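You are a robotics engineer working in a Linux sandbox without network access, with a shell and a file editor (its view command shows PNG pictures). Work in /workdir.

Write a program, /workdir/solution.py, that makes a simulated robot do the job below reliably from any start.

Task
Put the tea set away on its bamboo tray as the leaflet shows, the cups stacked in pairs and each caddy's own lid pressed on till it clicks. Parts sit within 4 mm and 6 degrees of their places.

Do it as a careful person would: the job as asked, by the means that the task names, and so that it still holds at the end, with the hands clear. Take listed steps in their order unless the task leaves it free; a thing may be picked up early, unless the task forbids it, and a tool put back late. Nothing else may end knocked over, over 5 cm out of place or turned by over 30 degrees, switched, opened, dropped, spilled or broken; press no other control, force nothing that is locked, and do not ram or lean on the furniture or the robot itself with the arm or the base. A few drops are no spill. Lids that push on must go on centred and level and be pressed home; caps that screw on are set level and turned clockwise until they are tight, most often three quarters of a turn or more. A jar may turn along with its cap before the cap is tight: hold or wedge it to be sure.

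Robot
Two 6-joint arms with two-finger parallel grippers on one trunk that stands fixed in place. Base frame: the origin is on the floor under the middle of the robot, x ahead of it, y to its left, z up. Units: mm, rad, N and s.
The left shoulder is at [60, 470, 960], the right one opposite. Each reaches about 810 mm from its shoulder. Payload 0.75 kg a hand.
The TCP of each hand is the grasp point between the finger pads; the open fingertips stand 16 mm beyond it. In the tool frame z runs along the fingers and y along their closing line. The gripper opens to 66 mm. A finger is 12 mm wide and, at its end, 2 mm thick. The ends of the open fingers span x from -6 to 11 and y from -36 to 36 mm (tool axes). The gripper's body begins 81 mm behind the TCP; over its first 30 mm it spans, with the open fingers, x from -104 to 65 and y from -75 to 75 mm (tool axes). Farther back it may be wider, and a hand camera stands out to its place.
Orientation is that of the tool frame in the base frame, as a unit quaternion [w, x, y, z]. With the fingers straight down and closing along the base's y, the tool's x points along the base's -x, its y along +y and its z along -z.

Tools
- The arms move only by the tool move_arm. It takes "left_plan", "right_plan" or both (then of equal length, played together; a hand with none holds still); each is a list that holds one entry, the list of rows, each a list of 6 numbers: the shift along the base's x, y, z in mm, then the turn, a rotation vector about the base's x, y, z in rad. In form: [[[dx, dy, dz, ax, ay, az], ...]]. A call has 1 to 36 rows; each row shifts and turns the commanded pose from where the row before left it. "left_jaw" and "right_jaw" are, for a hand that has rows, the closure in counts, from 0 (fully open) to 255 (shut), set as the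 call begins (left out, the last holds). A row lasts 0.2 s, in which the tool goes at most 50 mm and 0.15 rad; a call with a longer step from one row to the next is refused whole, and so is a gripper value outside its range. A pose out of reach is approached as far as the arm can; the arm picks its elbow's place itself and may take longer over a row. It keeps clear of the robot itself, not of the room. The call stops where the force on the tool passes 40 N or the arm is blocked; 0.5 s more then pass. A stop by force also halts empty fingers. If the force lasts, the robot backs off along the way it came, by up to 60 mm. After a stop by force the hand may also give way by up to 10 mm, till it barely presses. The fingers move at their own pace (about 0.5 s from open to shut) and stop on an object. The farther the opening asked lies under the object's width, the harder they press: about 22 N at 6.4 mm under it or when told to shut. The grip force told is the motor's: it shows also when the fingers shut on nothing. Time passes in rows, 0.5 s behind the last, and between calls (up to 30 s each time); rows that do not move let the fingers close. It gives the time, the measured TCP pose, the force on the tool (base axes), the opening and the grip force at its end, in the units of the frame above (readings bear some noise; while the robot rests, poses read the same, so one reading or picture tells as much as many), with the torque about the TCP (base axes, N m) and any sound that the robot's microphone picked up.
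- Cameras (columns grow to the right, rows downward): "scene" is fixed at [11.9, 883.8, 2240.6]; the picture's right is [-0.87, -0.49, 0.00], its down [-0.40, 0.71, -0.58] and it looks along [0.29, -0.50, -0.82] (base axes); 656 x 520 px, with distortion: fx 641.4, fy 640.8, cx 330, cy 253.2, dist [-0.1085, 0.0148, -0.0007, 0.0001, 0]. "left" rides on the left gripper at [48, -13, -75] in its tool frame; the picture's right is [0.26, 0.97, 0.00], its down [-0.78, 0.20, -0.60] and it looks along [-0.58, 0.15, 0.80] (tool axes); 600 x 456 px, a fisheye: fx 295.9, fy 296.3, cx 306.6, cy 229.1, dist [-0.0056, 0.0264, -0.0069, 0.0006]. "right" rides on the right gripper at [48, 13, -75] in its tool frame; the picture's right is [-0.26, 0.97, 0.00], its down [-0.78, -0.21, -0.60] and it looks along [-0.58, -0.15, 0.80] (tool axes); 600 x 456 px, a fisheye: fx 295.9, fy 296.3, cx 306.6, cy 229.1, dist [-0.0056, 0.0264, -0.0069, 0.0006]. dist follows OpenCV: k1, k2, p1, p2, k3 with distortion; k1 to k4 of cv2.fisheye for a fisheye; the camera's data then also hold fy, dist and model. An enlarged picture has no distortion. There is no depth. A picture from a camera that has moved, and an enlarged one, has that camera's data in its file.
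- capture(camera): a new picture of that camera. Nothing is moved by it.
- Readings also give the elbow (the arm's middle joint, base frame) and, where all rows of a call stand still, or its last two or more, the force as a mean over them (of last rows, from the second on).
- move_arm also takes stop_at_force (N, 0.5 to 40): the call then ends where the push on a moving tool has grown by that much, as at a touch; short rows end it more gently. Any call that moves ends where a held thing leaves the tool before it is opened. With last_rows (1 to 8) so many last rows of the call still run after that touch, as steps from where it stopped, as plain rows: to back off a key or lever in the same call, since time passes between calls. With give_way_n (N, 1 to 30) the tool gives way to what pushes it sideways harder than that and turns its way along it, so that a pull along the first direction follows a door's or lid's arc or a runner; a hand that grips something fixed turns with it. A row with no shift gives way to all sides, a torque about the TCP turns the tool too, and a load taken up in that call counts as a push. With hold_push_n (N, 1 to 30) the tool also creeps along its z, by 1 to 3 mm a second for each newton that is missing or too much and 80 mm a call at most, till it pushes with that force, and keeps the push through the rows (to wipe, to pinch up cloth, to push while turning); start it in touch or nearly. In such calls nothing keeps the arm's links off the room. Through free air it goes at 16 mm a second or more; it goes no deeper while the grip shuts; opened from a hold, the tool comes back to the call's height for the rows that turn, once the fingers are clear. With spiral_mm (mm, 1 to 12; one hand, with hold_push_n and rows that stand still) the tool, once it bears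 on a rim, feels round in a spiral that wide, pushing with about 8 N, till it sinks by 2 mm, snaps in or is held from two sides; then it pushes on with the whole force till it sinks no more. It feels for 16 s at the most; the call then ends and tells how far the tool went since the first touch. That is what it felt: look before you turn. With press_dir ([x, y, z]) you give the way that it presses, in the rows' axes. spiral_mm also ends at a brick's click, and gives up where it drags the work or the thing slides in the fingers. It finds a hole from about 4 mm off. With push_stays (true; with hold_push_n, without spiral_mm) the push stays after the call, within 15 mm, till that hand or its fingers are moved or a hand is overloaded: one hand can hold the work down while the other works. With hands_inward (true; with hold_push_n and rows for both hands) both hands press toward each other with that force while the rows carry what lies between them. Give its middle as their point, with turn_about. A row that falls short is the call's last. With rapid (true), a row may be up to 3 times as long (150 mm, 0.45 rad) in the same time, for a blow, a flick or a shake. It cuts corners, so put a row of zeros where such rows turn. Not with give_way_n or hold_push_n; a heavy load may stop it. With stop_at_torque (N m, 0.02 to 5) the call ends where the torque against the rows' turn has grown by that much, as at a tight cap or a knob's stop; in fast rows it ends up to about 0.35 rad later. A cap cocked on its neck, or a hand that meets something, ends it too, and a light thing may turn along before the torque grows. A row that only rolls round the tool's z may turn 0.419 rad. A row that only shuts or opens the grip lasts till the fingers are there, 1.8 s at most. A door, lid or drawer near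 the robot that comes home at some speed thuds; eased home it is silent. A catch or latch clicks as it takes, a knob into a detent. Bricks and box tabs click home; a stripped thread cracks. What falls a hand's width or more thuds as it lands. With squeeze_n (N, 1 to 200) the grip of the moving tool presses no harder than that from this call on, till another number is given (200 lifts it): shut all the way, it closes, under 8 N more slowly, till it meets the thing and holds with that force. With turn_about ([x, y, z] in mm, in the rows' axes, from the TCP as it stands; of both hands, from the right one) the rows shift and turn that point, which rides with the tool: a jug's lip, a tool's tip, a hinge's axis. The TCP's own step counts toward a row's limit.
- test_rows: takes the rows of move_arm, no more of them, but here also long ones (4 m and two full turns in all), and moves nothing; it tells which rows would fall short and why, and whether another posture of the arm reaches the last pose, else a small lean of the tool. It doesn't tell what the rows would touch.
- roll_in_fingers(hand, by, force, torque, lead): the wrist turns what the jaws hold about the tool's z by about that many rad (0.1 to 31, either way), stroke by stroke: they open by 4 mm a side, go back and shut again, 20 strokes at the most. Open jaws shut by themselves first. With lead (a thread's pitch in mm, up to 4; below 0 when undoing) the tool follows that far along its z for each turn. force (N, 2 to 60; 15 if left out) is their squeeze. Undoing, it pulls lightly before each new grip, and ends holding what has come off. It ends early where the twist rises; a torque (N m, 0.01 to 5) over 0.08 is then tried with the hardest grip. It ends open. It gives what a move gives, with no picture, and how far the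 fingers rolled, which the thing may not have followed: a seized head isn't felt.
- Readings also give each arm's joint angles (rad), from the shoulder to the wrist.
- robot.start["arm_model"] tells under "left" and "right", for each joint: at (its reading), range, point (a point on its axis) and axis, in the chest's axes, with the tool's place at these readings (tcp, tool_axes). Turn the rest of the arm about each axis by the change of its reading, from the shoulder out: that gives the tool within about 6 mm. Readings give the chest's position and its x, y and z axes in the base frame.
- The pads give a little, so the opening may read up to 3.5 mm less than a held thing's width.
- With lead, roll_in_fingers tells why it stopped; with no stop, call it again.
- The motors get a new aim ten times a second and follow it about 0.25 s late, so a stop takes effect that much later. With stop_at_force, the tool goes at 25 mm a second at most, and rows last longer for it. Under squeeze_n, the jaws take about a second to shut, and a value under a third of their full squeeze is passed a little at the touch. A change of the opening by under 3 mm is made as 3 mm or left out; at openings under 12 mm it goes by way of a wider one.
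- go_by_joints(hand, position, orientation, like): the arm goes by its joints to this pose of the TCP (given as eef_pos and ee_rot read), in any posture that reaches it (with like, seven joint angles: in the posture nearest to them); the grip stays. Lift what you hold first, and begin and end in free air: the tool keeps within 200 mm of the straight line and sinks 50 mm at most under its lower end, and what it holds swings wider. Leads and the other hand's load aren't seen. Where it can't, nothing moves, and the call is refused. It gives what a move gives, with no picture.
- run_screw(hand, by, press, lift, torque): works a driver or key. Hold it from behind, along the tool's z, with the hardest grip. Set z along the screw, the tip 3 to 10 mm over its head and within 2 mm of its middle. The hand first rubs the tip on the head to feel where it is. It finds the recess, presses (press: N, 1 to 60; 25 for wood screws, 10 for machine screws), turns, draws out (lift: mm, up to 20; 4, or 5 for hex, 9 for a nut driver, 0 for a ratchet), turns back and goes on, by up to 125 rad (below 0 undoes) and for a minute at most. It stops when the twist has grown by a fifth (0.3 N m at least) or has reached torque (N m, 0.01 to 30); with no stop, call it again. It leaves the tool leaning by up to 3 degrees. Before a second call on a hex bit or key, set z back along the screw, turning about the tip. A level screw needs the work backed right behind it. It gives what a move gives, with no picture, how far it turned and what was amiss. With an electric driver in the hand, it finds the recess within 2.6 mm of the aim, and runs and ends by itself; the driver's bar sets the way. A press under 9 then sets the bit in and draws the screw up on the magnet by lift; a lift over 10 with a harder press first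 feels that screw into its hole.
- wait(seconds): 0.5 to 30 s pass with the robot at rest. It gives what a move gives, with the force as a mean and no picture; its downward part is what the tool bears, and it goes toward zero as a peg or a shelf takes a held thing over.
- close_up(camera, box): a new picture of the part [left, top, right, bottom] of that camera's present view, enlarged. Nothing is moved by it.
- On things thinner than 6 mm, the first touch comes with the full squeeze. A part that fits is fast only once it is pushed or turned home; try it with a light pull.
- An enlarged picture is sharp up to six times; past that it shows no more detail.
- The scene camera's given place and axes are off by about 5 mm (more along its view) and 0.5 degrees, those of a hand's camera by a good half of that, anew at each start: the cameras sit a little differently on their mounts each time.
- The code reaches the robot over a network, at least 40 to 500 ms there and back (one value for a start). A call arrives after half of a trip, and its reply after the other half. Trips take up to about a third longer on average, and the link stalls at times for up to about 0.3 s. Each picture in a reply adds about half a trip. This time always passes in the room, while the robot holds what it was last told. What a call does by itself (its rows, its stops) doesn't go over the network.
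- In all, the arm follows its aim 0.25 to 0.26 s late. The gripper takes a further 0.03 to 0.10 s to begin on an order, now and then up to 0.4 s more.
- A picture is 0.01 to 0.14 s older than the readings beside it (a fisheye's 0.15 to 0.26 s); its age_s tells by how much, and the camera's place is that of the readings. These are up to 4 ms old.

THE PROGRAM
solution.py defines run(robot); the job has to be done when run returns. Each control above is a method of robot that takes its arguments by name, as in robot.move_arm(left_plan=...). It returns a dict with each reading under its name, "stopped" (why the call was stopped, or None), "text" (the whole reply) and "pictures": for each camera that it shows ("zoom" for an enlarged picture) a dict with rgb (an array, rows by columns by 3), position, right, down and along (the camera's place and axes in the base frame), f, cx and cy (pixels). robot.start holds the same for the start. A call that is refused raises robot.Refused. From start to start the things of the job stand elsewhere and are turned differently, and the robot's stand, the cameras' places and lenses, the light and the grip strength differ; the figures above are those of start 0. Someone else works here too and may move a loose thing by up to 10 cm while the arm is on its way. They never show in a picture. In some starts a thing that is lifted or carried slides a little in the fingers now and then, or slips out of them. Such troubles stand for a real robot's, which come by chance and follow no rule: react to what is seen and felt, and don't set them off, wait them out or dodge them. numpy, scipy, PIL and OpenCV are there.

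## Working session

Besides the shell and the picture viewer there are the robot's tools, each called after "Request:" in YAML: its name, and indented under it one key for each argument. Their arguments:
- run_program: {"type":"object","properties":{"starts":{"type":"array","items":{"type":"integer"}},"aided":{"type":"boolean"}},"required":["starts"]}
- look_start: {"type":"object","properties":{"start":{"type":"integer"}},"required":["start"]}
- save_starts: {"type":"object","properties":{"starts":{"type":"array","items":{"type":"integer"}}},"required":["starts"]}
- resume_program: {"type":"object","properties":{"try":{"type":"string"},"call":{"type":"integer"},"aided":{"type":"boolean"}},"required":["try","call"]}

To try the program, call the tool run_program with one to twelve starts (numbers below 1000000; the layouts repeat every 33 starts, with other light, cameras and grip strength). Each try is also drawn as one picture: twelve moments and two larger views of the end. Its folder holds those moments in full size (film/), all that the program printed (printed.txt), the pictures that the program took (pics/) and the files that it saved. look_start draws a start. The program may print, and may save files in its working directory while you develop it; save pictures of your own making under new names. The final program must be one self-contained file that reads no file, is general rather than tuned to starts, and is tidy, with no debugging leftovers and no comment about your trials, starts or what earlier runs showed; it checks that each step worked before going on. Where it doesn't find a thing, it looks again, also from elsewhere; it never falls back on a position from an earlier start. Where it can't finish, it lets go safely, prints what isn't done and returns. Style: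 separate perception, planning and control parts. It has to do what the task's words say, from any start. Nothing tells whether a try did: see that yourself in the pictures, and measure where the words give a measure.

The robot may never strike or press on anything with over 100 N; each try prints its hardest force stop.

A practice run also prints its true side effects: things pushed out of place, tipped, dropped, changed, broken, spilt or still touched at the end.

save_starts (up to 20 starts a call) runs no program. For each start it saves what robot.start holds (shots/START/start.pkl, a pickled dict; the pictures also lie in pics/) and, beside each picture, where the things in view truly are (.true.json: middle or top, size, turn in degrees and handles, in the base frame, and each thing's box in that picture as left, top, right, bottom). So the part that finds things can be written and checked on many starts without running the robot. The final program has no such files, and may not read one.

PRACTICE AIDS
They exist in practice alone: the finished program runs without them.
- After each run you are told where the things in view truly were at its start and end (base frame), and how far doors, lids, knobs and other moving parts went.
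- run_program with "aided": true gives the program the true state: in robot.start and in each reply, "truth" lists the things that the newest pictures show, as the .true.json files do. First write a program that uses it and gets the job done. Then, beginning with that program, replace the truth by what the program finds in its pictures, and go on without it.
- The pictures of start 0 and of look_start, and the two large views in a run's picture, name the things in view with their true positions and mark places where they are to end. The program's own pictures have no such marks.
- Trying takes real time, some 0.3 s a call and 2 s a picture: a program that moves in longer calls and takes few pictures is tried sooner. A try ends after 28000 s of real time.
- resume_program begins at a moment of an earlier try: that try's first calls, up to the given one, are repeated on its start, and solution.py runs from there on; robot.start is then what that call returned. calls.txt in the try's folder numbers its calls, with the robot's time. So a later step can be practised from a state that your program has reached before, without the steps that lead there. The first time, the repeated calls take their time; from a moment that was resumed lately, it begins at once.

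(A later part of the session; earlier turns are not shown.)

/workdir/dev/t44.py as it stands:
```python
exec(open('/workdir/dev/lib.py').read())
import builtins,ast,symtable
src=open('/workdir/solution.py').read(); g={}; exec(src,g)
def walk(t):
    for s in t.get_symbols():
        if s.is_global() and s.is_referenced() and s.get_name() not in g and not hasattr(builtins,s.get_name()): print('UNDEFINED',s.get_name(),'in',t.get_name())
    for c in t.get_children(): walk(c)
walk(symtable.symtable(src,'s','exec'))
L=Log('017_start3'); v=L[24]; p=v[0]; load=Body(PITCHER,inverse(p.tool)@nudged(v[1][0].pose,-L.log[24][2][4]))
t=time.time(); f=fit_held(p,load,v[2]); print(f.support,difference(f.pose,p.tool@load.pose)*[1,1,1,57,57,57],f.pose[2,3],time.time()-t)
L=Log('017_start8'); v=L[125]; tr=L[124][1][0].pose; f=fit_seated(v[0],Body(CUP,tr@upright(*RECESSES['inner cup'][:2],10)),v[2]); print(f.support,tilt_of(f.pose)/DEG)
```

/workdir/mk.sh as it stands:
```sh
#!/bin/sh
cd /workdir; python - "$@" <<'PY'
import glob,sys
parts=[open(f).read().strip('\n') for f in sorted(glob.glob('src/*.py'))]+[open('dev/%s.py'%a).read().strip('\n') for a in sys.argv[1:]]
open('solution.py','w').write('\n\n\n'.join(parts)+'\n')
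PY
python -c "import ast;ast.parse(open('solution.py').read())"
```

```bash
cd /workdir && cat src/26_parts.py src/27_clutter.py src/28_obstacles.py src/29_world.py src/30_plan.py
```

```text
def rim_votes(pictures, grid, rim):
    """For each place, how well the pictures agree that a rim of this height and these radii stands over it."""
    window = Grid((-30, -30), (30.1, 30.1), grid.step)
    x, y = np.moveaxis(window.xy, -1, 0)
    ring = sum(np.exp(-((np.hypot(x, y) - radius) / 1.8) ** 2) for radius in rim[1:])
    ring, doubled = ring / ring.sum(), 2 * np.arctan2(y, x)
    along, across, weight = np.zeros((3, *grid.shape), np.float32)
    for picture in pictures:
        near = np.linalg.norm(grid.xy - picture.eye[:2], axis=-1) < 1.7 * (picture.eye[2] - TABLE_Z - rim[0])
        if not near.any():
            continue
        box = tuple(slice(index.min(), index.max() + 1) for index in np.nonzero(near))
        colours, seen = picture.look_at(grid.at(TABLE_Z + rim[0])[box])
        seen &= near[box]
        dx, dy = (cv2.Sobel(colours, -1, *order, ksize=1) for order in ((0, 1), (1, 0)))
        scale = seen / ((dx ** 2 + dy ** 2).sum(-1) + 25 ** 2)
        along[box] += scale * (dx ** 2 - dy ** 2).sum(-1)
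        across[box] += scale * (2 * dx * dy).sum(-1)
        weight[box] += seen
    votes = correlate(along, ring * np.cos(doubled)) + correlate(across, ring * np.sin(doubled))
    return votes / (correlate(weight, ring) + 0.5)


def peaks(votes, grid, count):
    tops = (votes >= cv2.dilate(votes, np.ones((9, 9)))) & (votes > 0.12)
    return grid.xy[tops][np.argsort(-votes[tops])[:count]]


def body_pixels(picture, body, others):
    """The colours seen and the colours expected at points spread over what shows of a body, and its share in view."""
    reach = body.shape.reach + body.shape.height / 2
    offsets = Grid((-reach, -reach), (reach, reach), reach / 14).at(0).reshape(-1, 3)
    middle = apply(body.pose, UP * body.shape.height / 2)
    rays = unit(middle + offsets @ turn_between(UP, unit(middle - picture.eye)).T - picture.eye)
    pixels = picture.project(picture.eye + rays)
    whole = trace([body], picture.eye, rays)[1] == 0
    _, owner, _, expected = trace([body, *picture.fingers, *others], picture.eye, rays)
    shown = (owner == 0) & picture.shows(pixels)
    return sample(picture.blurred(0.7), pixels[shown]), expected[shown], shown.sum() / max(whole.sum(), 1)


def redness(colours):
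    return (colours[:, 0] - colours[:, 1]) / (colours[:, 0] + colours[:, 1] + 20)


def wrong_colour(picture, body, others):
    """By how much the body's hue in the picture misses its own, allowing for glare: 0 to about 0.6."""
    seen, expected, _ = body_pixels(picture, body, others)
    expected = np.nan_to_num(expected, nan=100) if np.isnan(body.shape.solids[0][0].colours).all() else expected
    known = ~np.isnan(expected[:, 0])
    if known.sum() < 5:
        return 0.0
    found, own = np.median(redness(seen[known])), np.median(redness(expected[known]))
    low, high = sorted((0.5 * own, 1.2 * own))
    return max(low - 0.04 - found, found - high - 0.04, 0.0)


def best_pictures(pictures, body, others, count):
    """The pictures that show most of the body, large and from well above."""
    def worth(picture):
        sight = unit(picture.eye - body.position)
        return picture.pixels_per_mm(body.position) * sight[2] * picture.shows(picture.project(body.position + 20 * UP))

    near = [picture for picture in sorted(pictures, key=worth, reverse=True)[:3 * count] if worth(picture) > 0.25]
    worths = [worth(picture) * body_pixels(picture, body, others)[2] ** 3 for picture in near]
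    return [near[k] for k in np.argsort(worths)[::-1][:count] if worths[k] > 0.08]


def find_turn(pictures, body, others):
    """The body turned about its axis so that its handle, spout or lip lies where the pictures show it."""
    def score(turn):
        turned, total = body.at(body.pose @ upright(0, 0, 0, turn)), 0.0
        for picture in pictures:
            edges = visible_edges(picture, [turned], others, 2.5)
            edges = edges[np.hypot(*apply(inverse(turned.pose), edges.points)[:, :2].T) > body.shape.radius + 1.2]
            if len(edges):
                pixels, normals = edges.in_picture(picture)
                total += edge_scores(picture, edges, pixels[:, None], normals, 1.0).sum() / (len(edges) + 6)
        return total

    turn = max(np.arange(0, 360, 10) * DEG, key=score)
    return body.at(body.pose @ upright(0, 0, 0, max(turn + np.arange(-6, 7, 3) * DEG, key=score)))


def standing(shift, turn=1e-4):
    """The covariance of a thing that stands level at a known height."""
    return spread((shift, shift, 0.3), (0.002, 0.002, turn))


def examine(pictures, body, others):
    """The body fitted to the best of the pictures, and how well they bear it out (up to 1)."""
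    pictures, scores, places = best_pictures(pictures, body, others, 3), [], []
    if body.shape.directed and pictures:
        body = find_turn(pictures, body, others)
    for picture in pictures:
        fit = fit_pose(picture, [body], others, standing(2, 3 * DEG if body.shape.directed else 1e-4), wide=False)
        scores.append(fit.support - 1.5 * wrong_colour(picture, body.at(fit.pose), others))
        places.append(difference(fit.pose, body.pose) * [1, 1, 0, 0, 0, 1])
    if not pictures:
        return body, 0.0
    return body.at(nudged(body.pose, np.median(places, axis=0))), np.mean(scores)


def find_parts(pictures, names, known, area=WORKSPACE):
    """The named parts, standing on the table clear of the known bodies, as far as the pictures show them."""
    grid, trials = Grid(*area, 2.5), []
    free = Obstacles(known).clearance(grid.at(TABLE_Z + 5)) > 14
    votes = {rim: rim_votes(pictures, grid, rim) * free for rim in {PARTS[name].rim for name in names}}
    for shape in dict.fromkeys(PARTS[name] for name in names):
        alike = sum(part.rim == shape.rim for part in PARTS.values())
        for x, y in peaks(votes[shape.rim], grid, alike + (1 if shape.directed else 3)):
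            body, score = examine(pictures, Body(shape, upright(x, y, TABLE_Z)), known)
            trials.append((score + 0.7 * votes[shape.rim][grid.index(np.array([x, y]))], score, body))
    found = {}
    for _, score, body in sorted(trials, key=lambda trial: -trial[0]):
        name = next((name for name in names if name not in found and PARTS[name] is body.shape), None)
        apart = all(np.linalg.norm(body.position - other.position) > 38 for other in found.values())
        if name and apart and score > 0.4:
            found[name] = Body(body.shape, body.pose, name)
    return found
class Clutter:
    """Whatever else stands on the cloth, as heights: a place is free where a picture shows the cloth through it."""
    LEVELS = np.arange(0, 161, 16)
    TALL = 300      # what no picture sees over is a leaflet, which leans away from the robot

    def __init__(self, pictures, known):
        self.grid = grid = Grid(*WORKSPACE, 6)
        points = np.stack([grid.at(TABLE_Z + level) for level in self.LEVELS])
        cloth, others = 0, []
        for picture in pictures:
            colours, seen = picture.look_at(points, known)
            seen &= np.linalg.norm(grid.xy - picture.eye[:2], axis=-1) < 2.5 * (picture.eye[2] - points[..., 2])
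            cloth = cloth + (seen & is_cloth(colours))
            others.append(seen & ~is_cloth(colours))
        free, explained = cloth > 0.1 * np.sum(others, 0), Obstacles(known).clearance(points[0]) < 12
        self.inland = self.cloth_depth(free[0], explained)
        hiding = 0
        for picture, other in zip(pictures, others):
            rays = points[1:4] - picture.eye
            behind = picture.eye + rays * (TABLE_Z - picture.eye[2]) / rays[..., 2:]
            hiding = hiding + (other[1:4] & free[0][grid.index(behind)])
        solid = np.zeros_like(free)
        solid[0], solid[1:4] = np.any(others, 0)[0] & (self.inland > 15), hiding >= 2
        solid &= ~free & ~explained
        begun = np.cumsum(ndimage.binary_opening(solid, np.ones((1, 2, 2))), 0) > 0
        ended = begun & free
        heights = begun[-1] * np.where(ended.any(0), self.LEVELS[ended.argmax(0)], self.TALL)
        heights = ndimage.grey_closing(heights, 4)
        nearest = ndimage.distance_transform_edt(self.inland <= 27, return_indices=True)[1]
        heights = np.maximum(heights, ndimage.grey_opening(heights[tuple(nearest)], 9))
        leaning = heights == self.TALL
        self.heights = np.where(leaning, np.minimum(self.TALL, 60 + 2.2 * grid.step * np.cumsum(leaning, 0)), heights)
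        levels = np.arange(0, self.TALL + 60, grid.step)
        self.distance = ndimage.distance_transform_edt(levels >= self.heights[..., None]) * grid.step

    def cloth_depth(self, bare, explained):
        """How far each place lies inside the rectangle of the cloth."""
        labels, _ = ndimage.label(ndimage.binary_opening(bare | explained))
        table = labels == np.bincount(labels[bare & (labels > 0)]).argmax()
        corners = cv2.boxPoints(cv2.minAreaRect(np.float32(np.argwhere(table & bare)[:, ::-1])))
        covered = cv2.fillConvexPoly(np.zeros(bare.shape, np.uint8), np.int32(corners.round()), 1)
        return ndimage.distance_transform_edt(np.pad(covered, 1))[1:-1, 1:-1] * self.grid.step

    def clearance(self, points):
        cells = (points - [*self.grid.low, TABLE_Z]) / self.grid.step
        return ndimage.map_coordinates(self.distance, np.moveaxis(cells, -1, 0), order=1, mode="nearest") - 7


def strange_area(picture, centre, radius, known, clutter):
    """How much of the table round the centre, in square mm, shows neither cloth nor anything known."""
    grid = Grid(centre[:2] - radius, centre[:2] + radius, 3)
    points = grid.at(TABLE_Z)
    colours, seen = picture.look_at(points, known, sigma=1.5)
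    toward = (picture.eye - points) / (picture.eye[2] - TABLE_Z)
    for height in (0, 15, 30, 50, 70):
        seen &= Obstacles(known, clutter).clearance(points + height * toward) > 4
    seen &= (np.linalg.norm(grid.xy - centre[:2], axis=-1) < radius) & (clutter.inland[clutter.grid.index(points)] > 15)
    return ndimage.binary_opening(seen & ~is_cloth(colours), np.ones((3, 3))).sum() * grid.step ** 2
class Obstacles:
    """Tells how far points are from bodies that stand upright and from a map of heights."""

    def __init__(self, bodies, clutter=None):
        self.clutter = clutter
        self.trays = [inverse(body.pose) for body in bodies if body.shape is TRAY]
        self.posts = np.array([(*apply(body.pose, (x, 0, top)), radius) for body in bodies
                               for x, radius, top in body.shape.posts]).reshape(-1, 4)

    def clearance(self, points):
        """The distance to the nearest obstacle, not counting the table; negative inside."""
        def beyond(aside, above):
            return np.hypot(np.maximum(aside, 0), np.maximum(above, 0)) + np.minimum(np.maximum(aside, above), 0)

        least = np.full(points.shape[:-1], 100.0) if self.clutter is None else self.clutter.clearance(points)
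        for x, y, top, radius in self.posts:
            aside = np.hypot(points[..., 0] - x, points[..., 1] - y) - radius
            least = np.minimum(least, beyond(aside, points[..., 2] - top))
        for to_tray in self.trays:
            own = apply(to_tray, points)
            least = np.minimum(least, beyond((np.abs(own[..., :2]) - TRAY_HALF).max(-1), own[..., 2] - TRAY_TOP))
        return least
class World:
    """What is known of the table: the tray, the parts seated on it, the loose ones and the clutter."""

    def __init__(self, tray=None):
        self.tray, self.seated, self.loose, self.clutter = tray, {}, {}, None
        self.clicked = set()    # the lids that were heard to click
        self.taken = []         # spots on the cloth that turned out not to be free

    def undone(self, names=SEATS):
        return [name for name in names if name not in self.seated or SEATS[name].pressed and name not in self.clicked]

    def on_tray(self, tray=None):
        """The tray and the parts seated on it."""
        tray = self.tray if tray is None else tray
        return [Body(TRAY, tray, "tray"), *(Body(PARTS[name], tray @ pose, name) for name, pose in self.seated.items())]

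    def bodies(self, without=None):
        return [body for body in [*self.on_tray(), *self.loose.values()] if body.name != without]

    def obstacles(self, without=None):
        return Obstacles(self.bodies(without) + self.taken, self.clutter)

    def seat(self, name):
        """The pose in the tray's frame at which a part belongs."""
        seat = SEATS[name]
        if seat.base is None:
            return upright(*RECESSES[name][:2], seat.rise, seat.yaw)
        return upright(*(self.seated[seat.base][:3, 3] + seat.rise * UP))

    def swap_names(self, name, other):
        """Lets two loose parts of one shape trade names; one of the two may be missing."""
        renamed = {name: other, other: name}
        bodies = [Body(body.shape, body.pose, renamed.get(body.name, body.name)) for body in self.loose.values()]
        self.loose = {body.name: body for body in bodies}

    def ahead(self, name):
        """The world with every other seat filled, up to the end of this part's step."""
        later = copy.copy(self)
        later.seated = dict(self.seated)
        for step in STEPS:
            later.seated.update({other: later.seat(other) for other in self.undone(step) if other != name})
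            if name in step:
                return later


def fit_either(picture, guesses, others):
    """The fit from the first of some guesses, each a body and its covariance, unless a later one is clearly better."""
    fits = [fit_pose(picture, [body], others, covariance) for body, covariance in guesses]
    return max(fits, key=lambda fit: fit.support + 0.07 * (fit is fits[0]))


def turn_doubt(body, angle):
    """The covariance of a turn about the body's own axis, if that shows."""
    axis = np.r_[0, 0, 0, body.pose[:3, 2]]
    return np.outer(axis, axis) * angle ** 2 * body.shape.directed


def about_face(body):
    return body.at(body.pose @ upright(0, 0, 0, np.pi))


def fit_loose(picture, body, others, doubt):
    """The fit of a part that stands about where it was last seen."""
    level = tilt_of(body.pose) < 2 * DEG
    covariance = spread((doubt, doubt, 1.5), 0.01 if level else 0.05) + turn_doubt(body, 3 * DEG)
    guesses = [body]
    if body.shape.directed and level and doubt > 3:
        turned = find_turn([picture], body.at(fit_pose(picture, [body], others, covariance).pose), others)
        guesses = sorted([turned, about_face(turned)], key=lambda guess: abs(difference(guess.pose, body.pose)[5]))
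    return fit_either(picture, [(guess, covariance) for guess in guesses], others)


def fit_held(picture, load, others):
    """The fit of a part in the fingers; it may have slid down or swung about their closing line."""
    body = load.at(picture.tool @ load.pose)
    frame = carried(body.position - apply(picture.tool, PINCH)) @ np.kron(np.eye(2), picture.tool[:3, :3])
    snug, slack = (frame @ covariance @ frame.T + turn_doubt(body, 2 * DEG) for covariance in
                   (spread((2, 1.2, 2), (0.02, 0.05, 0.02)), spread((4, 1.2, 4), (0.02, 0.2, 0.02))))
    slid = [(body.at(lifted(body.pose, -slide)), slack) for slide in (0, 8, 16, 24)]
    return fit_either(picture, [(body, snug), *slid, *[(about_face(body), snug)] * body.shape.directed], others)


def fit_seated(picture, body, others):
    """The fit of a part in its seat; it may be wedged there or stand on the rim."""
    snug, slack = (covariance + turn_doubt(body, 4 * DEG) for covariance in (spread(1.5, 0.02), spread(4, 0.15)))
    return fit_either(picture, [(body, snug), *((body.at(lifted(body.pose, rise)), slack) for rise in (3, 12))], others)


def sits_right(name, pose, seat):
    """Whether a part at this pose is in its seat, with something to spare."""
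    miss = difference(pose, seat)
    return (np.hypot(*miss[:2]) < 3.5 and miss[2] < 3 + SEATS[name].pressed and tilt_of(pose) < 4.5 * DEG
            and (not PARTS[name].directed or abs(miss[5]) < 4 * DEG))


def align_on_tray(pictures, world):
    """Updates the tray's place. Returns the pictures that show it well, each put where it agrees with that place."""
    middle = world.tray[:3, 3]
    near = [picture for picture in pictures if picture.shows(picture.project(middle)) and picture.pixels_per_mm(middle) > 0.85]
    fits = {picture: fit_pose(picture, world.on_tray(), [], spread((5, 5, 2), (0.006, 0.006, 0.03))) for picture in near}
    note("align", [(round(fit.support, 2), fit.count) for fit in fits.values()])
    fits = {picture: fit for picture, fit in fits.items() if fit.support > 0.42 and fit.count > 300}
    if fits:
        world.tray = levelled(max(fits.values(), key=lambda fit: fit.support * fit.count).pose)
    for picture, fit in fits.items():
        picture.place(world.tray @ inverse(fit.pose) @ picture.pose)
    return list(fits)


def review_seats(pictures, world):
    """Corrects what is held to be seated by what aligned pictures show, from the top of each stack."""
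    def seen_in_seat(name):
        seat, others = world.seat(name), [body for body in world.on_tray() if body.name != name]
        body, score = examine(pictures, Body(PARTS[name], world.tray @ world.seated.get(name, seat)), others)
        note("review", name, name in world.seated, score, difference(inverse(world.tray) @ body.pose, seat))
        clear = score > (0.3 if name in world.seated else 0.45)
        return inverse(world.tray) @ body.pose if clear and sits_right(name, inverse(world.tray) @ body.pose, seat) else None

    for name in reversed(list(world.seated)):
        if all(SEATS[other].base != name for other in world.seated) and seen_in_seat(name) is None:
            del world.seated[name]
    for name, seat in SEATS.items():
        if name not in world.seated and seat.base in (None, *world.seated):
            pose = seen_in_seat(name)
            if pose is not None:
                world.seated[name] = pose
# ---------------------------------------------------------------- planning

def bearing(hand, point):
    """The direction from the shoulder to a point, seen from above."""
    return np.arctan2(point[..., 1] - SHOULDER[hand][1], point[..., 0] - SHOULDER[hand][0])


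def glide(hand, start, end, count):
    """Tool poses, easing in and out, along which the wrist goes straight and the hand turns within its range."""
    wrists = [pose[:3, 3] - WRIST * pose[:3, 2] for pose in (start, end)]
    headings = [bearing(hand, wrist) + wrap(np.arctan2(-pose[0, 1], pose[1, 1]) - bearing(hand, wrist))
                for pose, wrist in zip((start, end), wrists)]
    first, last = (about_z(-heading) @ pose[:3, :3] for heading, pose in zip(headings, (start, end)))
    tipping = rotation_vector(last @ first.T)
    poses = []
    for part in (1 - np.cos(np.pi * np.arange(1, count + 1) / count)) / 2:
        axes = about_z(headings[0] + part * (headings[1] - headings[0])) @ rotation(part * tipping) @ first
        poses.append(make_pose(wrists[0] + part * (wrists[1] - wrists[0]) + WRIST * axes[:, 2], axes))
    return np.array(poses)


def lookouts(hand, random=None):
    """Tool poses, high over everything, from which the camera sees this hand's side of the table."""
    side = 1 if hand == "left" else -1
    spots = [(420, 70, 970, 0, 10), (520, 170, 960, 0, 15), (530, 400, 960, 0, 15), (400, 420, 970, 60, 0),
             (400, 330, 970, -70, 0), (280, 400, 970, 0, 0), (290, 130, 970, 0, 0)]
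    if random is not None:
        spots += random.uniform((-40, -60, -20, -40, 0), (30, 60, 0, 40, 10), (len(spots), 5))
    return [make_pose((x, side * y, z), hand_axes(side * heading * DEG, lean * DEG)) for x, y, z, heading, lean in spots]


def telling_view(calibration, picture, random):
    """The tool pose, well over the table, from which a picture of the tray would add most to the calibration."""
    model, tray, camera = picture.model, calibration.tray, copy.copy(picture)
    marks = apply(tray, box_corners((-120, 0, 120), (-75, 0, 75), (TRAY_TOP,)))
    best = (-np.inf, None)
    for _ in range(700):
        heading = bearing(model.hand, tray[:3, 3]) + random.uniform(-1.9, 1.9)
        axes = hand_axes(heading, random.uniform(-15, 40) * DEG)
        sight = axes @ unit([random.uniform(-0.5, -0.1), random.uniform(-0.3, 0.3), 1])
        eye = marks[4] - random.uniform(190, 320) * sight
        tool = make_pose(eye - axes @ model.mount[:3, 3], axes)
        if tool[2, 3] < TABLE_Z + 150 or tool[0, 3] > marks[:, 0].max() - 60 or model.leeway(tool) < 0:
            continue
        camera.place(tool @ model.mount)
        hidden = trace(camera.fingers, camera.eye, unit(marks - camera.eye))[1] >= 0
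        if (camera.shows(camera.project(marks)) & ~hidden).sum() >= 7:
            gain = np.linalg.slogdet(calibration.doubt(model.hand, model.joints(tool)) + spread(0.2, 0.002))[1]
            best = max(best, (gain, tool), key=lambda pair: pair[0])
    return best[1]


def tray_views(model, tray, random):
    """Tool poses from which the camera looks down on each half of the tray."""
    views = []
    for middle in apply(tray, [(-45, 0, TRAY_TOP), (45, 0, TRAY_TOP)]):
        options = []
        for _ in range(60):
            axes = hand_axes(bearing(model.hand, middle) + random.uniform(-1, 1), random.uniform(0, 45) * DEG)
            sight = axes @ unit([random.uniform(-0.45, -0.2), 0, 1])
            tool = make_pose(middle - random.uniform(215, 260) * sight - axes @ model.mount[:3, 3], axes)
            if tool[2, 3] > TABLE_Z + 140 and model.leeway(tool) > 0.02:
                options.append((abs(sight[2] + 0.94), tool))
        views += [tool for _, tool in sorted(options, key=lambda option: option[0])[:1]]
    return views
```

```bash
cd /workdir && cat src/32_grasp.py src/34_route.py src/40_control.py; cat dev/h.py
```

```text
LEANS = np.array([-20, -10, 0, 10, 15, 20, 25, 30, 35, 40, 45, 50, 53, 56, 60, 27, 31, 33, 35, 37, 40]) * DEG
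SHALLOW = np.arange(len(LEANS))[:, None] >= 15   # the last leans go with a higher grip, for tight places
HEADINGS = np.arange(0, 360, 6) * DEG
RELEASE = 9.0                           # by how much the fingers open to let go
SLIDE = 12.0                            # by how much a carried part may slide down unnoticed
RELAY_COST = 3.0                        # of setting a part down on the way and taking it anew
POT_EARS = Shape([], POT.reach, POT.height, posts=[post for post in POT.posts if post[0]])


@functools.lru_cache(maxsize=None)
def hand_balls(hand, opening):
    """Rows of x, y, z in the tool frame and radius, which together outline the hand."""
    sections = np.array(FINGER_SECTIONS[::-1], float)
    balls = []
    for z in (16, 12, 8, 4, 0, -5, -10, -16, -23, -31, -40, -50, -62):
        x0, x1, y0, y1 = (np.interp(z, sections[:, 0], column) for column in sections.T[1:])
        balls += [(x, side * (opening / 2 + y), z, 0) for side in (1, -1)
                  for x, y in ((x0, y0), (x1, y0), (x0, y1), (x1, y1), ((x0 + x1) / 2, y0), ((x0 + x1) / 2, y1))]
    balls += [(x, y, -89, 13) for x in (-10, 12) for y in np.linspace(-66, 66, 9)]
    balls += [(x, -14 if hand == "left" else 14, z, 13) for x, z in ((53, -81), (50, -95), (35, -98))]
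    balls += [(x, y, z, 14) for x in (-100, -83, -66) for y in (-10, 10) for z in (-102, -126)]
    return np.array(balls + [(0, 0, z, 42) for z in (-135, -165, -200)])


def part_balls(load):
    """The outline of a held part's underside, like that of the hand, allowing for it to slide down."""
    shape, angles = load.shape, np.arange(12) * np.pi / 6
    points = [(shape.radius * np.cos(angle), shape.radius * np.sin(angle), 0) for angle in angles] + [(0, 0, 0)]
    points += [(x + np.sign(x) * radius, 0, 14) for x, radius, _ in shape.posts]
    return np.c_[apply(load.pose, np.array(points) - SLIDE * UP), np.zeros(len(points))]


def room(obstacles, tools, balls):
    """For each tool pose, how far the balls stay from the obstacles; the bulky ones like more room, also from the table."""
    points, bulky = apply(tools, balls[:, :3]), balls[:, 3] > 0
    clearance = np.minimum(obstacles.clearance(points), np.where(bulky, points[..., 2] - TABLE_Z, np.inf)) - balls[:, 3]
    return np.where(bulky, 0.6 * clearance + 1, clearance).min(-1)


@functools.lru_cache(maxsize=None)
def grasps(shape):
    """The tool poses, in the shape's own frame, that hold it: by lean and by heading."""
    heading, lean = np.meshgrid(HEADINGS, LEANS)
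    axes, lowest = hand_axes(heading, lean), shape.grip[0] + SHALLOW * min(7, (shape.height - shape.grip[0]) / 2)
    height = lowest + (16 - PINCH[2]) * np.cos(lean) + 5.5 * np.abs(np.sin(lean))
    return make_pose(np.multiply.outer(height, UP) - axes @ PINCH, axes)


def hold_costs(model, tools, obstacles, opening):
    """How awkward each tool pose is to come down to and to leave; infinite where the hand cannot be there."""
    lean, heading = np.arctan2(-tools[..., 2, 0], -tools[..., 2, 2]), np.arctan2(-tools[..., 0, 1], tools[..., 1, 1])
    leeway = np.minimum(model.leeway(lifted(tools, -4)), model.leeway(lifted(tools, 65)))
    usable = (leeway > 0) & (np.abs(lean) < 1.15) & (np.abs(tools[..., 2, 1]) < 0.3)
    balls, clearance = hand_balls(model.hand, opening), np.zeros(lean.shape)
    above = apply(tools[usable], balls[:, :3])[..., 2].min(-1) > TABLE_Z + 1.5
    clearance[usable] = above * room(obstacles, tools[usable], balls)
    off_line = wrap(heading - bearing(model.hand, tools[..., :3, 3]))
    bend = np.maximum(model.joints(tools)[..., 2] - UPPER_ARM_BEND, 0.2)
    ease = ((lean / 0.6) ** 2 + (lean < -0.01) * 0.3 + 0.5 * np.exp(-leeway.clip(0) / 0.1) + 0.1 * off_line ** 2
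            + 0.15 / bend ** 2 + 5 * np.exp(-clearance.clip(0) / 3))
    return np.where(clearance > 1.5, ease, np.inf)


def grasp_costs(model, body, obstacles, opening):
    """The cost of each of the body's grasps; the fingers keep off its handle, spout or lip."""
    tools, across = body.pose @ grasps(body.shape), body.shape.directed * np.sin(HEADINGS) ** 2
    costs = np.where(across < 0.64, hold_costs(model, tools, obstacles, opening) + 0.6 * across + SHALLOW, np.inf)
    if body.shape is POT:
        clearance = room(Obstacles([Body(POT_EARS, body.pose)]), tools, hand_balls(model.hand, opening)) - 1
        costs = np.where(clearance > 1.5, costs + 5 * np.exp(-clearance.clip(0) / 3), np.inf)
    return costs


@dataclass
class Transfer:
    """A part's way in one hand from where it stands to a goal."""
    cost: float
    hand: str = None
    grasp: np.ndarray = None    # the tool's pose in the part's frame
    goal: np.ndarray = None     # the part's pose there, turned as the hand will hold it


def cheapest_transfer(body, goal, picks, places):
    """The best transfer, from each hand's grasp costs at both ends."""
    best = Transfer(np.inf)
    for hand in HANDS:
        costs = picks[hand][:, :, None] + 1.5 * places[hand][:, None, :]
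        if body.shape.directed:
            costs = np.where(np.eye(len(HEADINGS)), costs, np.inf)
        lean, pick, place = np.unravel_index(costs.argmin(), costs.shape)
        if costs.min() < best.cost:
            turned = goal @ upright(0, 0, 0, HEADINGS[place] - HEADINGS[pick])
            best = Transfer(costs.min(), hand, grasps(body.shape)[lean, pick], turned)
    return best


def costs_by_hand(models, body, obstacles, opening):
    return {hand: grasp_costs(model, body, obstacles, opening) for hand, model in models.items()}


def least(costs):
    return min(table.min() for table in costs.values())


def plan_transfer(models, body, goal, obstacles, picks=None):
    """The next transfer that brings the body to the goal: straight there, or to a free spot to take it anew.

    Given the costs of picking it up among other obstacles, the transfer is always one to a free spot.
    """
    shape, best = body.shape, Transfer(np.inf)
    places = costs_by_hand(models, body.at(goal), obstacles, shape.grip[1] + RELEASE)
    if picks is None:
        picks = costs_by_hand(models, body, obstacles, shape.grip[2])
        best = cheapest_transfer(body, goal, picks, places)
    if best.cost > RELAY_COST + least(picks) + 1.5 * least(places):
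        for spot in free_spots(shape, obstacles):
            pose = upright(*spot, yaw_of(body.pose))
            there = {hand: hold_costs(model, pose @ grasps(shape), obstacles, shape.grip[2])
                     for hand, model in models.items()}
            for steps in range(len(HEADINGS)) if shape.directed else [0]:
                turned = pose @ upright(0, 0, 0, HEADINGS[steps])
                shifted = {hand: np.roll(table, -steps, 1) for hand, table in there.items()}
                first = cheapest_transfer(body, turned, picks, shifted)
                first.cost += (RELAY_COST + cheapest_transfer(body, goal, shifted, places).cost
                               + np.linalg.norm(spot - body.position) / 1000)
                best = min(best, first, key=lambda transfer: transfer.cost)
    return best


def choose_transfer(models, world, name):
    """The next transfer toward a seat. Of several loose parts that fit it, the easiest is given its name."""
    goal = world.tray @ world.seat(name)
    transfers = {other: plan_transfer(models, body, goal, world.obstacles(other))
                 for other, body in world.loose.items() if body.shape is PARTS[name]}
    best = min(transfers, key=lambda other: transfers[other].cost)
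    world.swap_names(name, best)
    return transfers[best]


def plan_rescue(models, world):
    """A loose part that would be hemmed in by the time of its turn, and a transfer that takes it to a free spot."""
    for name, body in world.loose.items():
        last = [other for other in SEATS if PARTS[other] is body.shape][-1]
        later = world.ahead(last)
        hemmed = Obstacles([other for other in later.bodies() if other is not body], world.clutter)
        picks = costs_by_hand(models, body, world.obstacles(name), body.shape.grip[2])
        if least(costs_by_hand(models, body, hemmed, body.shape.grip[2])) > least(picks) + 2:
            goal = later.tray @ later.seat(last)
            transfer = plan_transfer(models, body, goal, hemmed, picks)
            if transfer.cost < plan_transfer(models, body, goal, hemmed).cost:
                return name, transfer
    return None, None


def plan_set_down(model, load, tool, obstacles):
    """The pose on a free spot, near the tool if it can be, in which the hand can leave its load however it holds it."""
    below = np.r_[apply(tool, load.position)[:2], TABLE_Z]
    spots = free_spots(load.shape, obstacles)
    if spare_room(load.shape, obstacles)[obstacles.clutter.grid.index(below)] > 2:
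        spots.append(below)
    best = (np.inf, None)
    for spot in spots:
        goals = make_pose(np.tile(spot, (len(HEADINGS), 1)), about_z(HEADINGS))
        costs = (hold_costs(model, goals @ inverse(load.pose), obstacles, load.shape.grip[1] + RELEASE)
                 + np.linalg.norm(spot - below) / 60 + np.abs(wrap(HEADINGS - yaw_of(tool @ load.pose))))
        best = min(best, (costs.min(), goals[costs.argmin()]), key=lambda pair: pair[0])
    return best[1]


def spare_room(shape, obstacles):
    """For each place on the cloth, how much room would be left round a part that stood there."""
    clutter = obstacles.clutter
    return np.minimum(obstacles.clearance(clutter.grid.at(TABLE_Z + 5)) - shape.reach, 3 * (clutter.inland - shape.radius - 4))


def free_spots(shape, obstacles):
    """Places on the cloth, a hand's width apart, with room to set a part down."""
    places, spare, spots = obstacles.clutter.grid.xy, spare_room(shape, obstacles), []
    while spare.max() > 8 and len(spots) < 60:
        spot = places.reshape(-1, 2)[spare.argmax()]
        spare[np.linalg.norm(places - spot, axis=-1) < 55] = 0
        spots.append(np.r_[spot, TABLE_Z])
    return spots


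def pressing_pose(models, point):
    """The hand, and its pose with the shut fingertips on the point, that can press there most nearly upright."""
    best = (np.inf, None, None)
    for (hand, model), lean in itertools.product(models.items(), np.arange(10, 61, 5) * DEG):
        axes = hand_axes(bearing(hand, point), lean)
        tool = make_pose(point - axes @ FINGERTIP, axes)
        leeway = min(model.leeway(lifted(tool, -10)), model.leeway(lifted(tool, 45)))
        if leeway > 0:
            best = min(best, (lean + np.exp(-leeway / 0.08), hand, tool), key=lambda option: option[0])
    return best[1:]
def drawn_in(model, tool, by):
    """The tool pose drawn level toward the shoulder by this much, or by more if the arm would not reach it."""
    wrist = tool[:3, 3] - WRIST * tool[:3, 2] - apply(model.stand, SHOULDER[model.hand])
    excess = np.hypot(*wrist[:2]) - np.sqrt(max(598.0 ** 2 - wrist[2] ** 2, 0))
    return make_pose(np.r_[-unit(wrist[:2]) * max(by, excess), 0]) @ tool


def plan_route(model, start, end, balls, obstacles):
    """Tool poses to pass on the way: up, across at a height that clears everything, and down to the end."""
    def raised(tool, level):
        lowest = (apply(tool, balls[:, :3])[:, 2] - balls[:, 3]).min()
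        return drawn_in(model, lifted(tool, max(TABLE_Z + level - lowest, 0)), 0)

    best = (-np.inf, None)
    for inward, level in itertools.product((0, 80, 160), range(80, 230, 15)):
        first, last = raised(start, level), raised(end, level)
        stops = [first, drawn_in(model, first, inward), drawn_in(model, last, inward), last]
        poses = np.vstack([glide(model.hand, a, b, 24) for a, b in zip(stops, stops[1:])])
        spare = min(room(obstacles, poses, balls).min() - 16, 300 * (model.leeway(poses).min() + 0.04))
        best = max(best, (spare, stops), key=lambda pair: pair[0])
        if spare > 0:
            break
    return [*best[1], end]


def step_order(models, world, names):
    """The parts of one step, first the one whose seat is harder to reach past the other."""
    def trouble(name, after):
        goals = {each: Body(PARTS[each], world.tray @ world.seat(each)) for each in names}
        obstacles = Obstacles(world.on_tray() + [goals[each] for each in after], world.clutter)
        return min(grasp_costs(model, goals[name], obstacles, PARTS[name].grip[1] + RELEASE).min()
                   for model in models.values())

    return min(itertools.permutations(names),
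               key=lambda order: sum(min(trouble(name, order[:k]), 100) for k, name in enumerate(order)))
# ----------------------------------------------------------------- control

FRICTION = np.array([3, 15, 5, 3, 2.5, 3]) * 1e-3     # by how much a moving joint trails its command
EAGER = np.array([6, 10, 1, 1, 1, 1])                 # how fast that is made up for when the joint turns back
STIFFNESS = np.array([43, 265, 227, 78, 37, 10]) * 1e3
PARKED = np.array([1.0, -0.7, 2.2, 0, 1.6, 0])
MOST_ROWS = 36
WIDEST = 66.0


class Stopped(Exception):
    """A move ended early."""


def told_tool(reply, hand):
    return make_pose(reply[hand + "_eef_pos"], Rotation.from_quat(np.roll(reply[hand + "_ee_rot"], -1)).as_matrix())


def told_camera(data):
    return make_pose(data["position"], rotation(rotation_vector(np.c_[data["right"], data["down"], data["along"]])))


class Arm:
    """Moves one arm by its readings. Poses are true ones, as far as its model knows."""

    def __init__(self, robot, hand):
        self.robot, self.hand = robot, hand
        self.model = ArmModel(hand, inverse(told_tool(robot.start, hand)) @ told_camera(robot.start["pictures"][hand]))
        self.load, self.heard = None, ""      # the part that it holds, with its pose in the tool frame
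        self.read(robot.start)
        self.forget_command()

    def read(self, reply):
        self.reply, self.q = reply, joints_for(self.hand, told_tool(reply, self.hand))
        self.opening = reply[self.hand + "_grip_width"]
        self.heard += reply.get("heard") or ""

    @property
    def tool(self):
        return self.model.tool(self.q)

    @property
    def pull(self):
        """How far each joint's command seems to lie beyond it, apart from droop."""
        return self.command + droop(self.hand, self.q) - self.q

    def forget_command(self):
        """The robot does not tell the pose that it is commanded to; this is a first guess at it."""
        self.command, self.slack, self.doubt = self.q - droop(self.hand, self.q), np.zeros(6), spread(5, 0.015)

    def learn_command(self, before):
        """Corrects the guess at the command after a move through free air: joints that moved trail by their friction."""
        moved = (self.q - before) * np.sign(self.slack) > 0.004
        length = np.linalg.norm(tool_at(self.hand, self.q)[:3, 3] - tool_at(self.hand, before)[:3, 3])
        self.doubt = self.doubt + spread(0.25, 0.0015) * (1 + length / 30)
        joints = np.linalg.inv(joint_motions(self.hand, self.command, tool_at(self.hand, self.command)[:3, 3]))
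        noise = np.diag(np.where(moved, 0.002, 0.001 + 0.6 * FRICTION) ** 2) + joints @ spread(0.3, 0.002) @ joints.T
        gain = self.doubt @ joints.T @ np.linalg.inv(joints @ self.doubt @ joints.T + noise)
        step = gain @ (self.slack - self.pull)
        self.command = joints_for(self.hand, nudged(tool_at(self.hand, self.command), step))
        self.doubt = self.doubt - gain @ joints @ self.doubt
        self.slack = np.where(moved, self.slack, (self.slack + np.clip(self.pull, -FRICTION, FRICTION)) / 2)

    def look(self):
        reply = self.robot.capture(camera=self.hand)
        data, self.heard = reply["pictures"][self.hand], self.heard + (reply.get("heard") or "")
        self.q = joints_for(self.hand, told_camera(data) @ inverse(self.model.told_mount))
        return Picture(data, self.model, self.q, self.opening)

    def send(self, commands, opening=None, **options):
        """Plays joint commands, one a row or more where the step is long."""
        poses, rows = [tool_at(self.hand, q) for q in [self.command, *commands]], []
        for before, after in zip(poses, poses[1:]):
            step = difference(after, before)
            pieces = int(max(np.linalg.norm(step[:3]) / 48, np.linalg.norm(step[3:]) / 0.145)) + 1
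            rows += [(step / pieces).tolist()] * pieces
        if opening is not None:
            options[self.hand + "_jaw"] = int(np.clip(round(255 * (1 - opening / WIDEST)), 0, 255))
        for first in range(0, len(rows), MOST_ROWS):
            self.read(self.robot.move_arm(**{self.hand + "_plan": [rows[first:first + MOST_ROWS]]}, **options))
            if self.reply["stopped"]:
                self.forget_command()
                self.command = self.q
                raise Stopped(self.reply["stopped"])
        self.command = commands[-1]

    def follow(self, path, free=True, **options):
        """Takes the joints along a path, making up for droop and friction."""
        commands, start = [], self.q
        for last, q in zip([start, *path], path):
            self.slack = np.clip(self.slack + EAGER * (q - last), -FRICTION, FRICTION)
            commands.append(q - droop(self.hand, q) + self.slack)
        self.send(commands, **options)
        if free:
            self.learn_command(start)

    def move(self, stops, pace=35.0, **options):
        """Glides from pose to pose at no more than pace mm a row."""
        path, start = [], self.tool
        for stop in stops:
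            turn = np.abs(self.model.joints(stop) - self.model.joints(start)).max()
            length = max(np.linalg.norm(stop[:3, 3] - start[:3, 3]), 300 * turn * (pace > 15))
            if length > 1 or stop is stops[-1]:
                path += list(self.model.joints(glide(self.hand, start, stop, int(1.6 * length / pace) + 1)))
                start = stop
        self.follow(path, **options)

    def settle(self, goal, held=np.eye(4), aside=0.6, height=2.0):
        """Trims the joints till a frame that the tool carries is at the goal; the shoulder turns back only if it must."""
        for attempt in range(8):
            allowed = np.array([aside, aside, height, 0.02, 0.02, 0.02]) * (1 + attempt / 8)
            now = self.tool @ held
            miss = difference(goal, now) / allowed
            if max(np.hypot(*miss[:2]), *np.abs(miss[2:])) < 1:
                return
            motions = joint_motions(self.hand, self.q + self.model.offsets, now[:3, 3]) / allowed[:, None]
            for shoulder in (1e-5, 0.05):
                ease = np.diag(np.array([0.05, shoulder, 0.02, 0.02, 0.02, 0.02]) ** -2.0)
                step = np.linalg.solve(motions.T @ motions + ease, motions.T @ miss)
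                if np.abs(miss - motions @ step).max() < 0.6:
                    break
            self.follow([self.q + step])

    def bear_down(self, force, point, rest):
        """Pushes straight down with about this force at a point, by commanding the soft joints past their rest."""
        torques = -force * joint_motions(self.hand, rest + self.model.offsets, point)[2]
        self.slack = FRICTION * np.tanh(torques / 800)
        command = rest - droop(self.hand, rest) + torques / STIFFNESS + self.slack
        self.send([self.command + (command - self.command) * part for part in (1 / 3, 2 / 3, 1, 1)])

    def relax(self):
        self.bear_down(0, np.zeros(3), self.q)

    def rise(self, height, **options):
        self.move([drawn_in(self.model, lifted(self.tool, height), 0)], 12, **options)

    def set_opening(self, opening):
        self.send([self.command] * 4, opening)

    def grip(self, body):
        """Shuts the fingers on a body, which centres it between them."""
        self.load = body.at(inverse(self.tool) @ body.pose)
        self.load.pose[1, 3] -= (self.load.position + self.load.pose[:3, 2] * body.shape.grip[0])[1]
        self.set_opening(0)

    def holds(self):
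        """Whether the fingers stand as far apart as the load is wide."""
        return abs(self.opening - self.load.shape.grip[1] + 1.5) < 4

    def parked_pose(self):
        return self.model.tool(PARKED * [-1 if self.hand == "left" else 1, 1, 1, 1, 1, 1])


# ---- development harness
import pickle, time, traceback
LOG, TXT, RAW = [], [], {}
_run = run
def _f(v):
    if isinstance(v, Fit): return 'sup %.2f n %d' % (v.support, v.count)
    if isinstance(v, Transfer): return '%s lean %d cost %.1f goal %s' % (v.hand, 0 if v.grasp is None else round(np.arctan2(-v.grasp[2, 0], -v.grasp[2, 2]) / DEG), v.cost, None if v.goal is None else v.goal[:3, 3].round())
    if isinstance(v, np.ndarray) and v.shape == (6,): return '[%.1f %.1f %.1f | %.1f %.1f %.1f]' % (*v[:3], *(v[3:] / DEG))
    if isinstance(v, float): return '%.1f' % v
    if isinstance(v, (Picture, Arm)) or isinstance(v, list) and (not v or isinstance(v[0], (Body, Picture))): return ''
    return str(v)
def _p(v):
    if isinstance(v, Picture): return ('pic', v.number, v.model.hand, v.q, v.opening, v.model.values)
    if isinstance(v, Body): return ('body', v.name, v.pose, next((n for n in PARTS if PARTS[n] is v.shape), 'tray'))
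    if isinstance(v, Arm): return ('arm', v.hand, v.q, v.command, v.slack)
    if isinstance(v, (Fit, Transfer)): return dict(v.__dict__)
    if isinstance(v, list): return [_p(x) for x in v]
    return v
def note(tag, *values):
    LOG.append((tag, CALLS[0], [_p(v) for v in values]))
    TXT.append('%d #%d %s %s' % (len(LOG) - 1, CALLS[0], tag, ' '.join(filter(None, map(_f, values)))))
CALLS = [0]; MOVES = []
_look, _send = Arm.look, Arm.send
def look(self):
    p = _look(self); p.number = len(RAW) - 1; return p
def send(self, commands, opening=None, **o):
    q0, c0 = self.q, self.command
    try: _send(self, commands, opening, **o)
    finally: MOVES.append((CALLS[0], self.hand, q0, c0, np.array(commands), self.q, self.slack, opening, o, self.opening, self.reply[self.hand + '_wrist_force']))
Arm.look, Arm.send = look, send
class Spy:
    def __init__(s, robot): s.robot, s.start, s.Refused = robot, robot.start, robot.Refused
    def __getattr__(s, name):
        def call(**k):
            r = getattr(s.robot, name)(**k); CALLS[0] += 1
            if name == 'capture':
                d = dict(r['pictures'][k['camera']]); d['rgb'] = cv2.imencode('.jpg', d['rgb'], [1, 97])[1]; d['truth'] = r.get('truth'); RAW[len(RAW)] = d
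            extra = {a: b for a, b in r.items() if not a.startswith(('left', 'right', 'chest', 'time', 'text', 'pictures', 'truth', 'taken')) and b}
            extra = {a: b for a, b in extra.items() if not a.startswith(('stops so', 'stopped in'))}
            if extra: note('reply', str(extra), r.get('time'))
            return r
        return call
def run(robot):
    t = time.process_time()
    try: _run(Spy(robot))
    except Exception: TXT.append(traceback.format_exc()); print(TXT[-1][-200:])
    finally:
        mounts = {h: inverse(told_tool(robot.start, h)) @ told_camera(robot.start['pictures'][h]) for h in HANDS}
        pickle.dump(dict(log=LOG, raw=RAW, moves=MOVES, mounts=mounts), open('log.pkl', 'wb'))
        open('notes.txt', 'w').write('\n'.join(TXT) + '\n')
        print('calls', CALLS[0], 'pics', len(RAW), 'cpu %.0f' % (time.process_time() - t), 'MB', __import__('resource').getrusage(0).ru_maxrss // 1000)
```

```bash
cd /workdir && ./mk.sh h && python dev/t44.py; free -m; nproc
```

```text
UNDEFINED name in top
UNDEFINED side in top
UNDEFINED top in top
UNDEFINED place in top
UNDEFINED step in top
UNDEFINED seat in top
UNDEFINED z in top
UNDEFINED x0 in top
UNDEFINED x1 in top
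UNDEFINED y0 in top
UNDEFINED y1 in top
UNDEFINED x in top
UNDEFINED y in top
UNDEFINED post in top
0.6904216874418769 [  0.38  -0.16 -23.35   1.5    0.56   2.08] 745.8230579702791 1.2209587097167969
0.7803194626825372 10.29646614280015
               total        used        free      shared  buff/cache   available
Mem:            3984         407        3239          13         565        3577
Swap:              0           0           0
2
```

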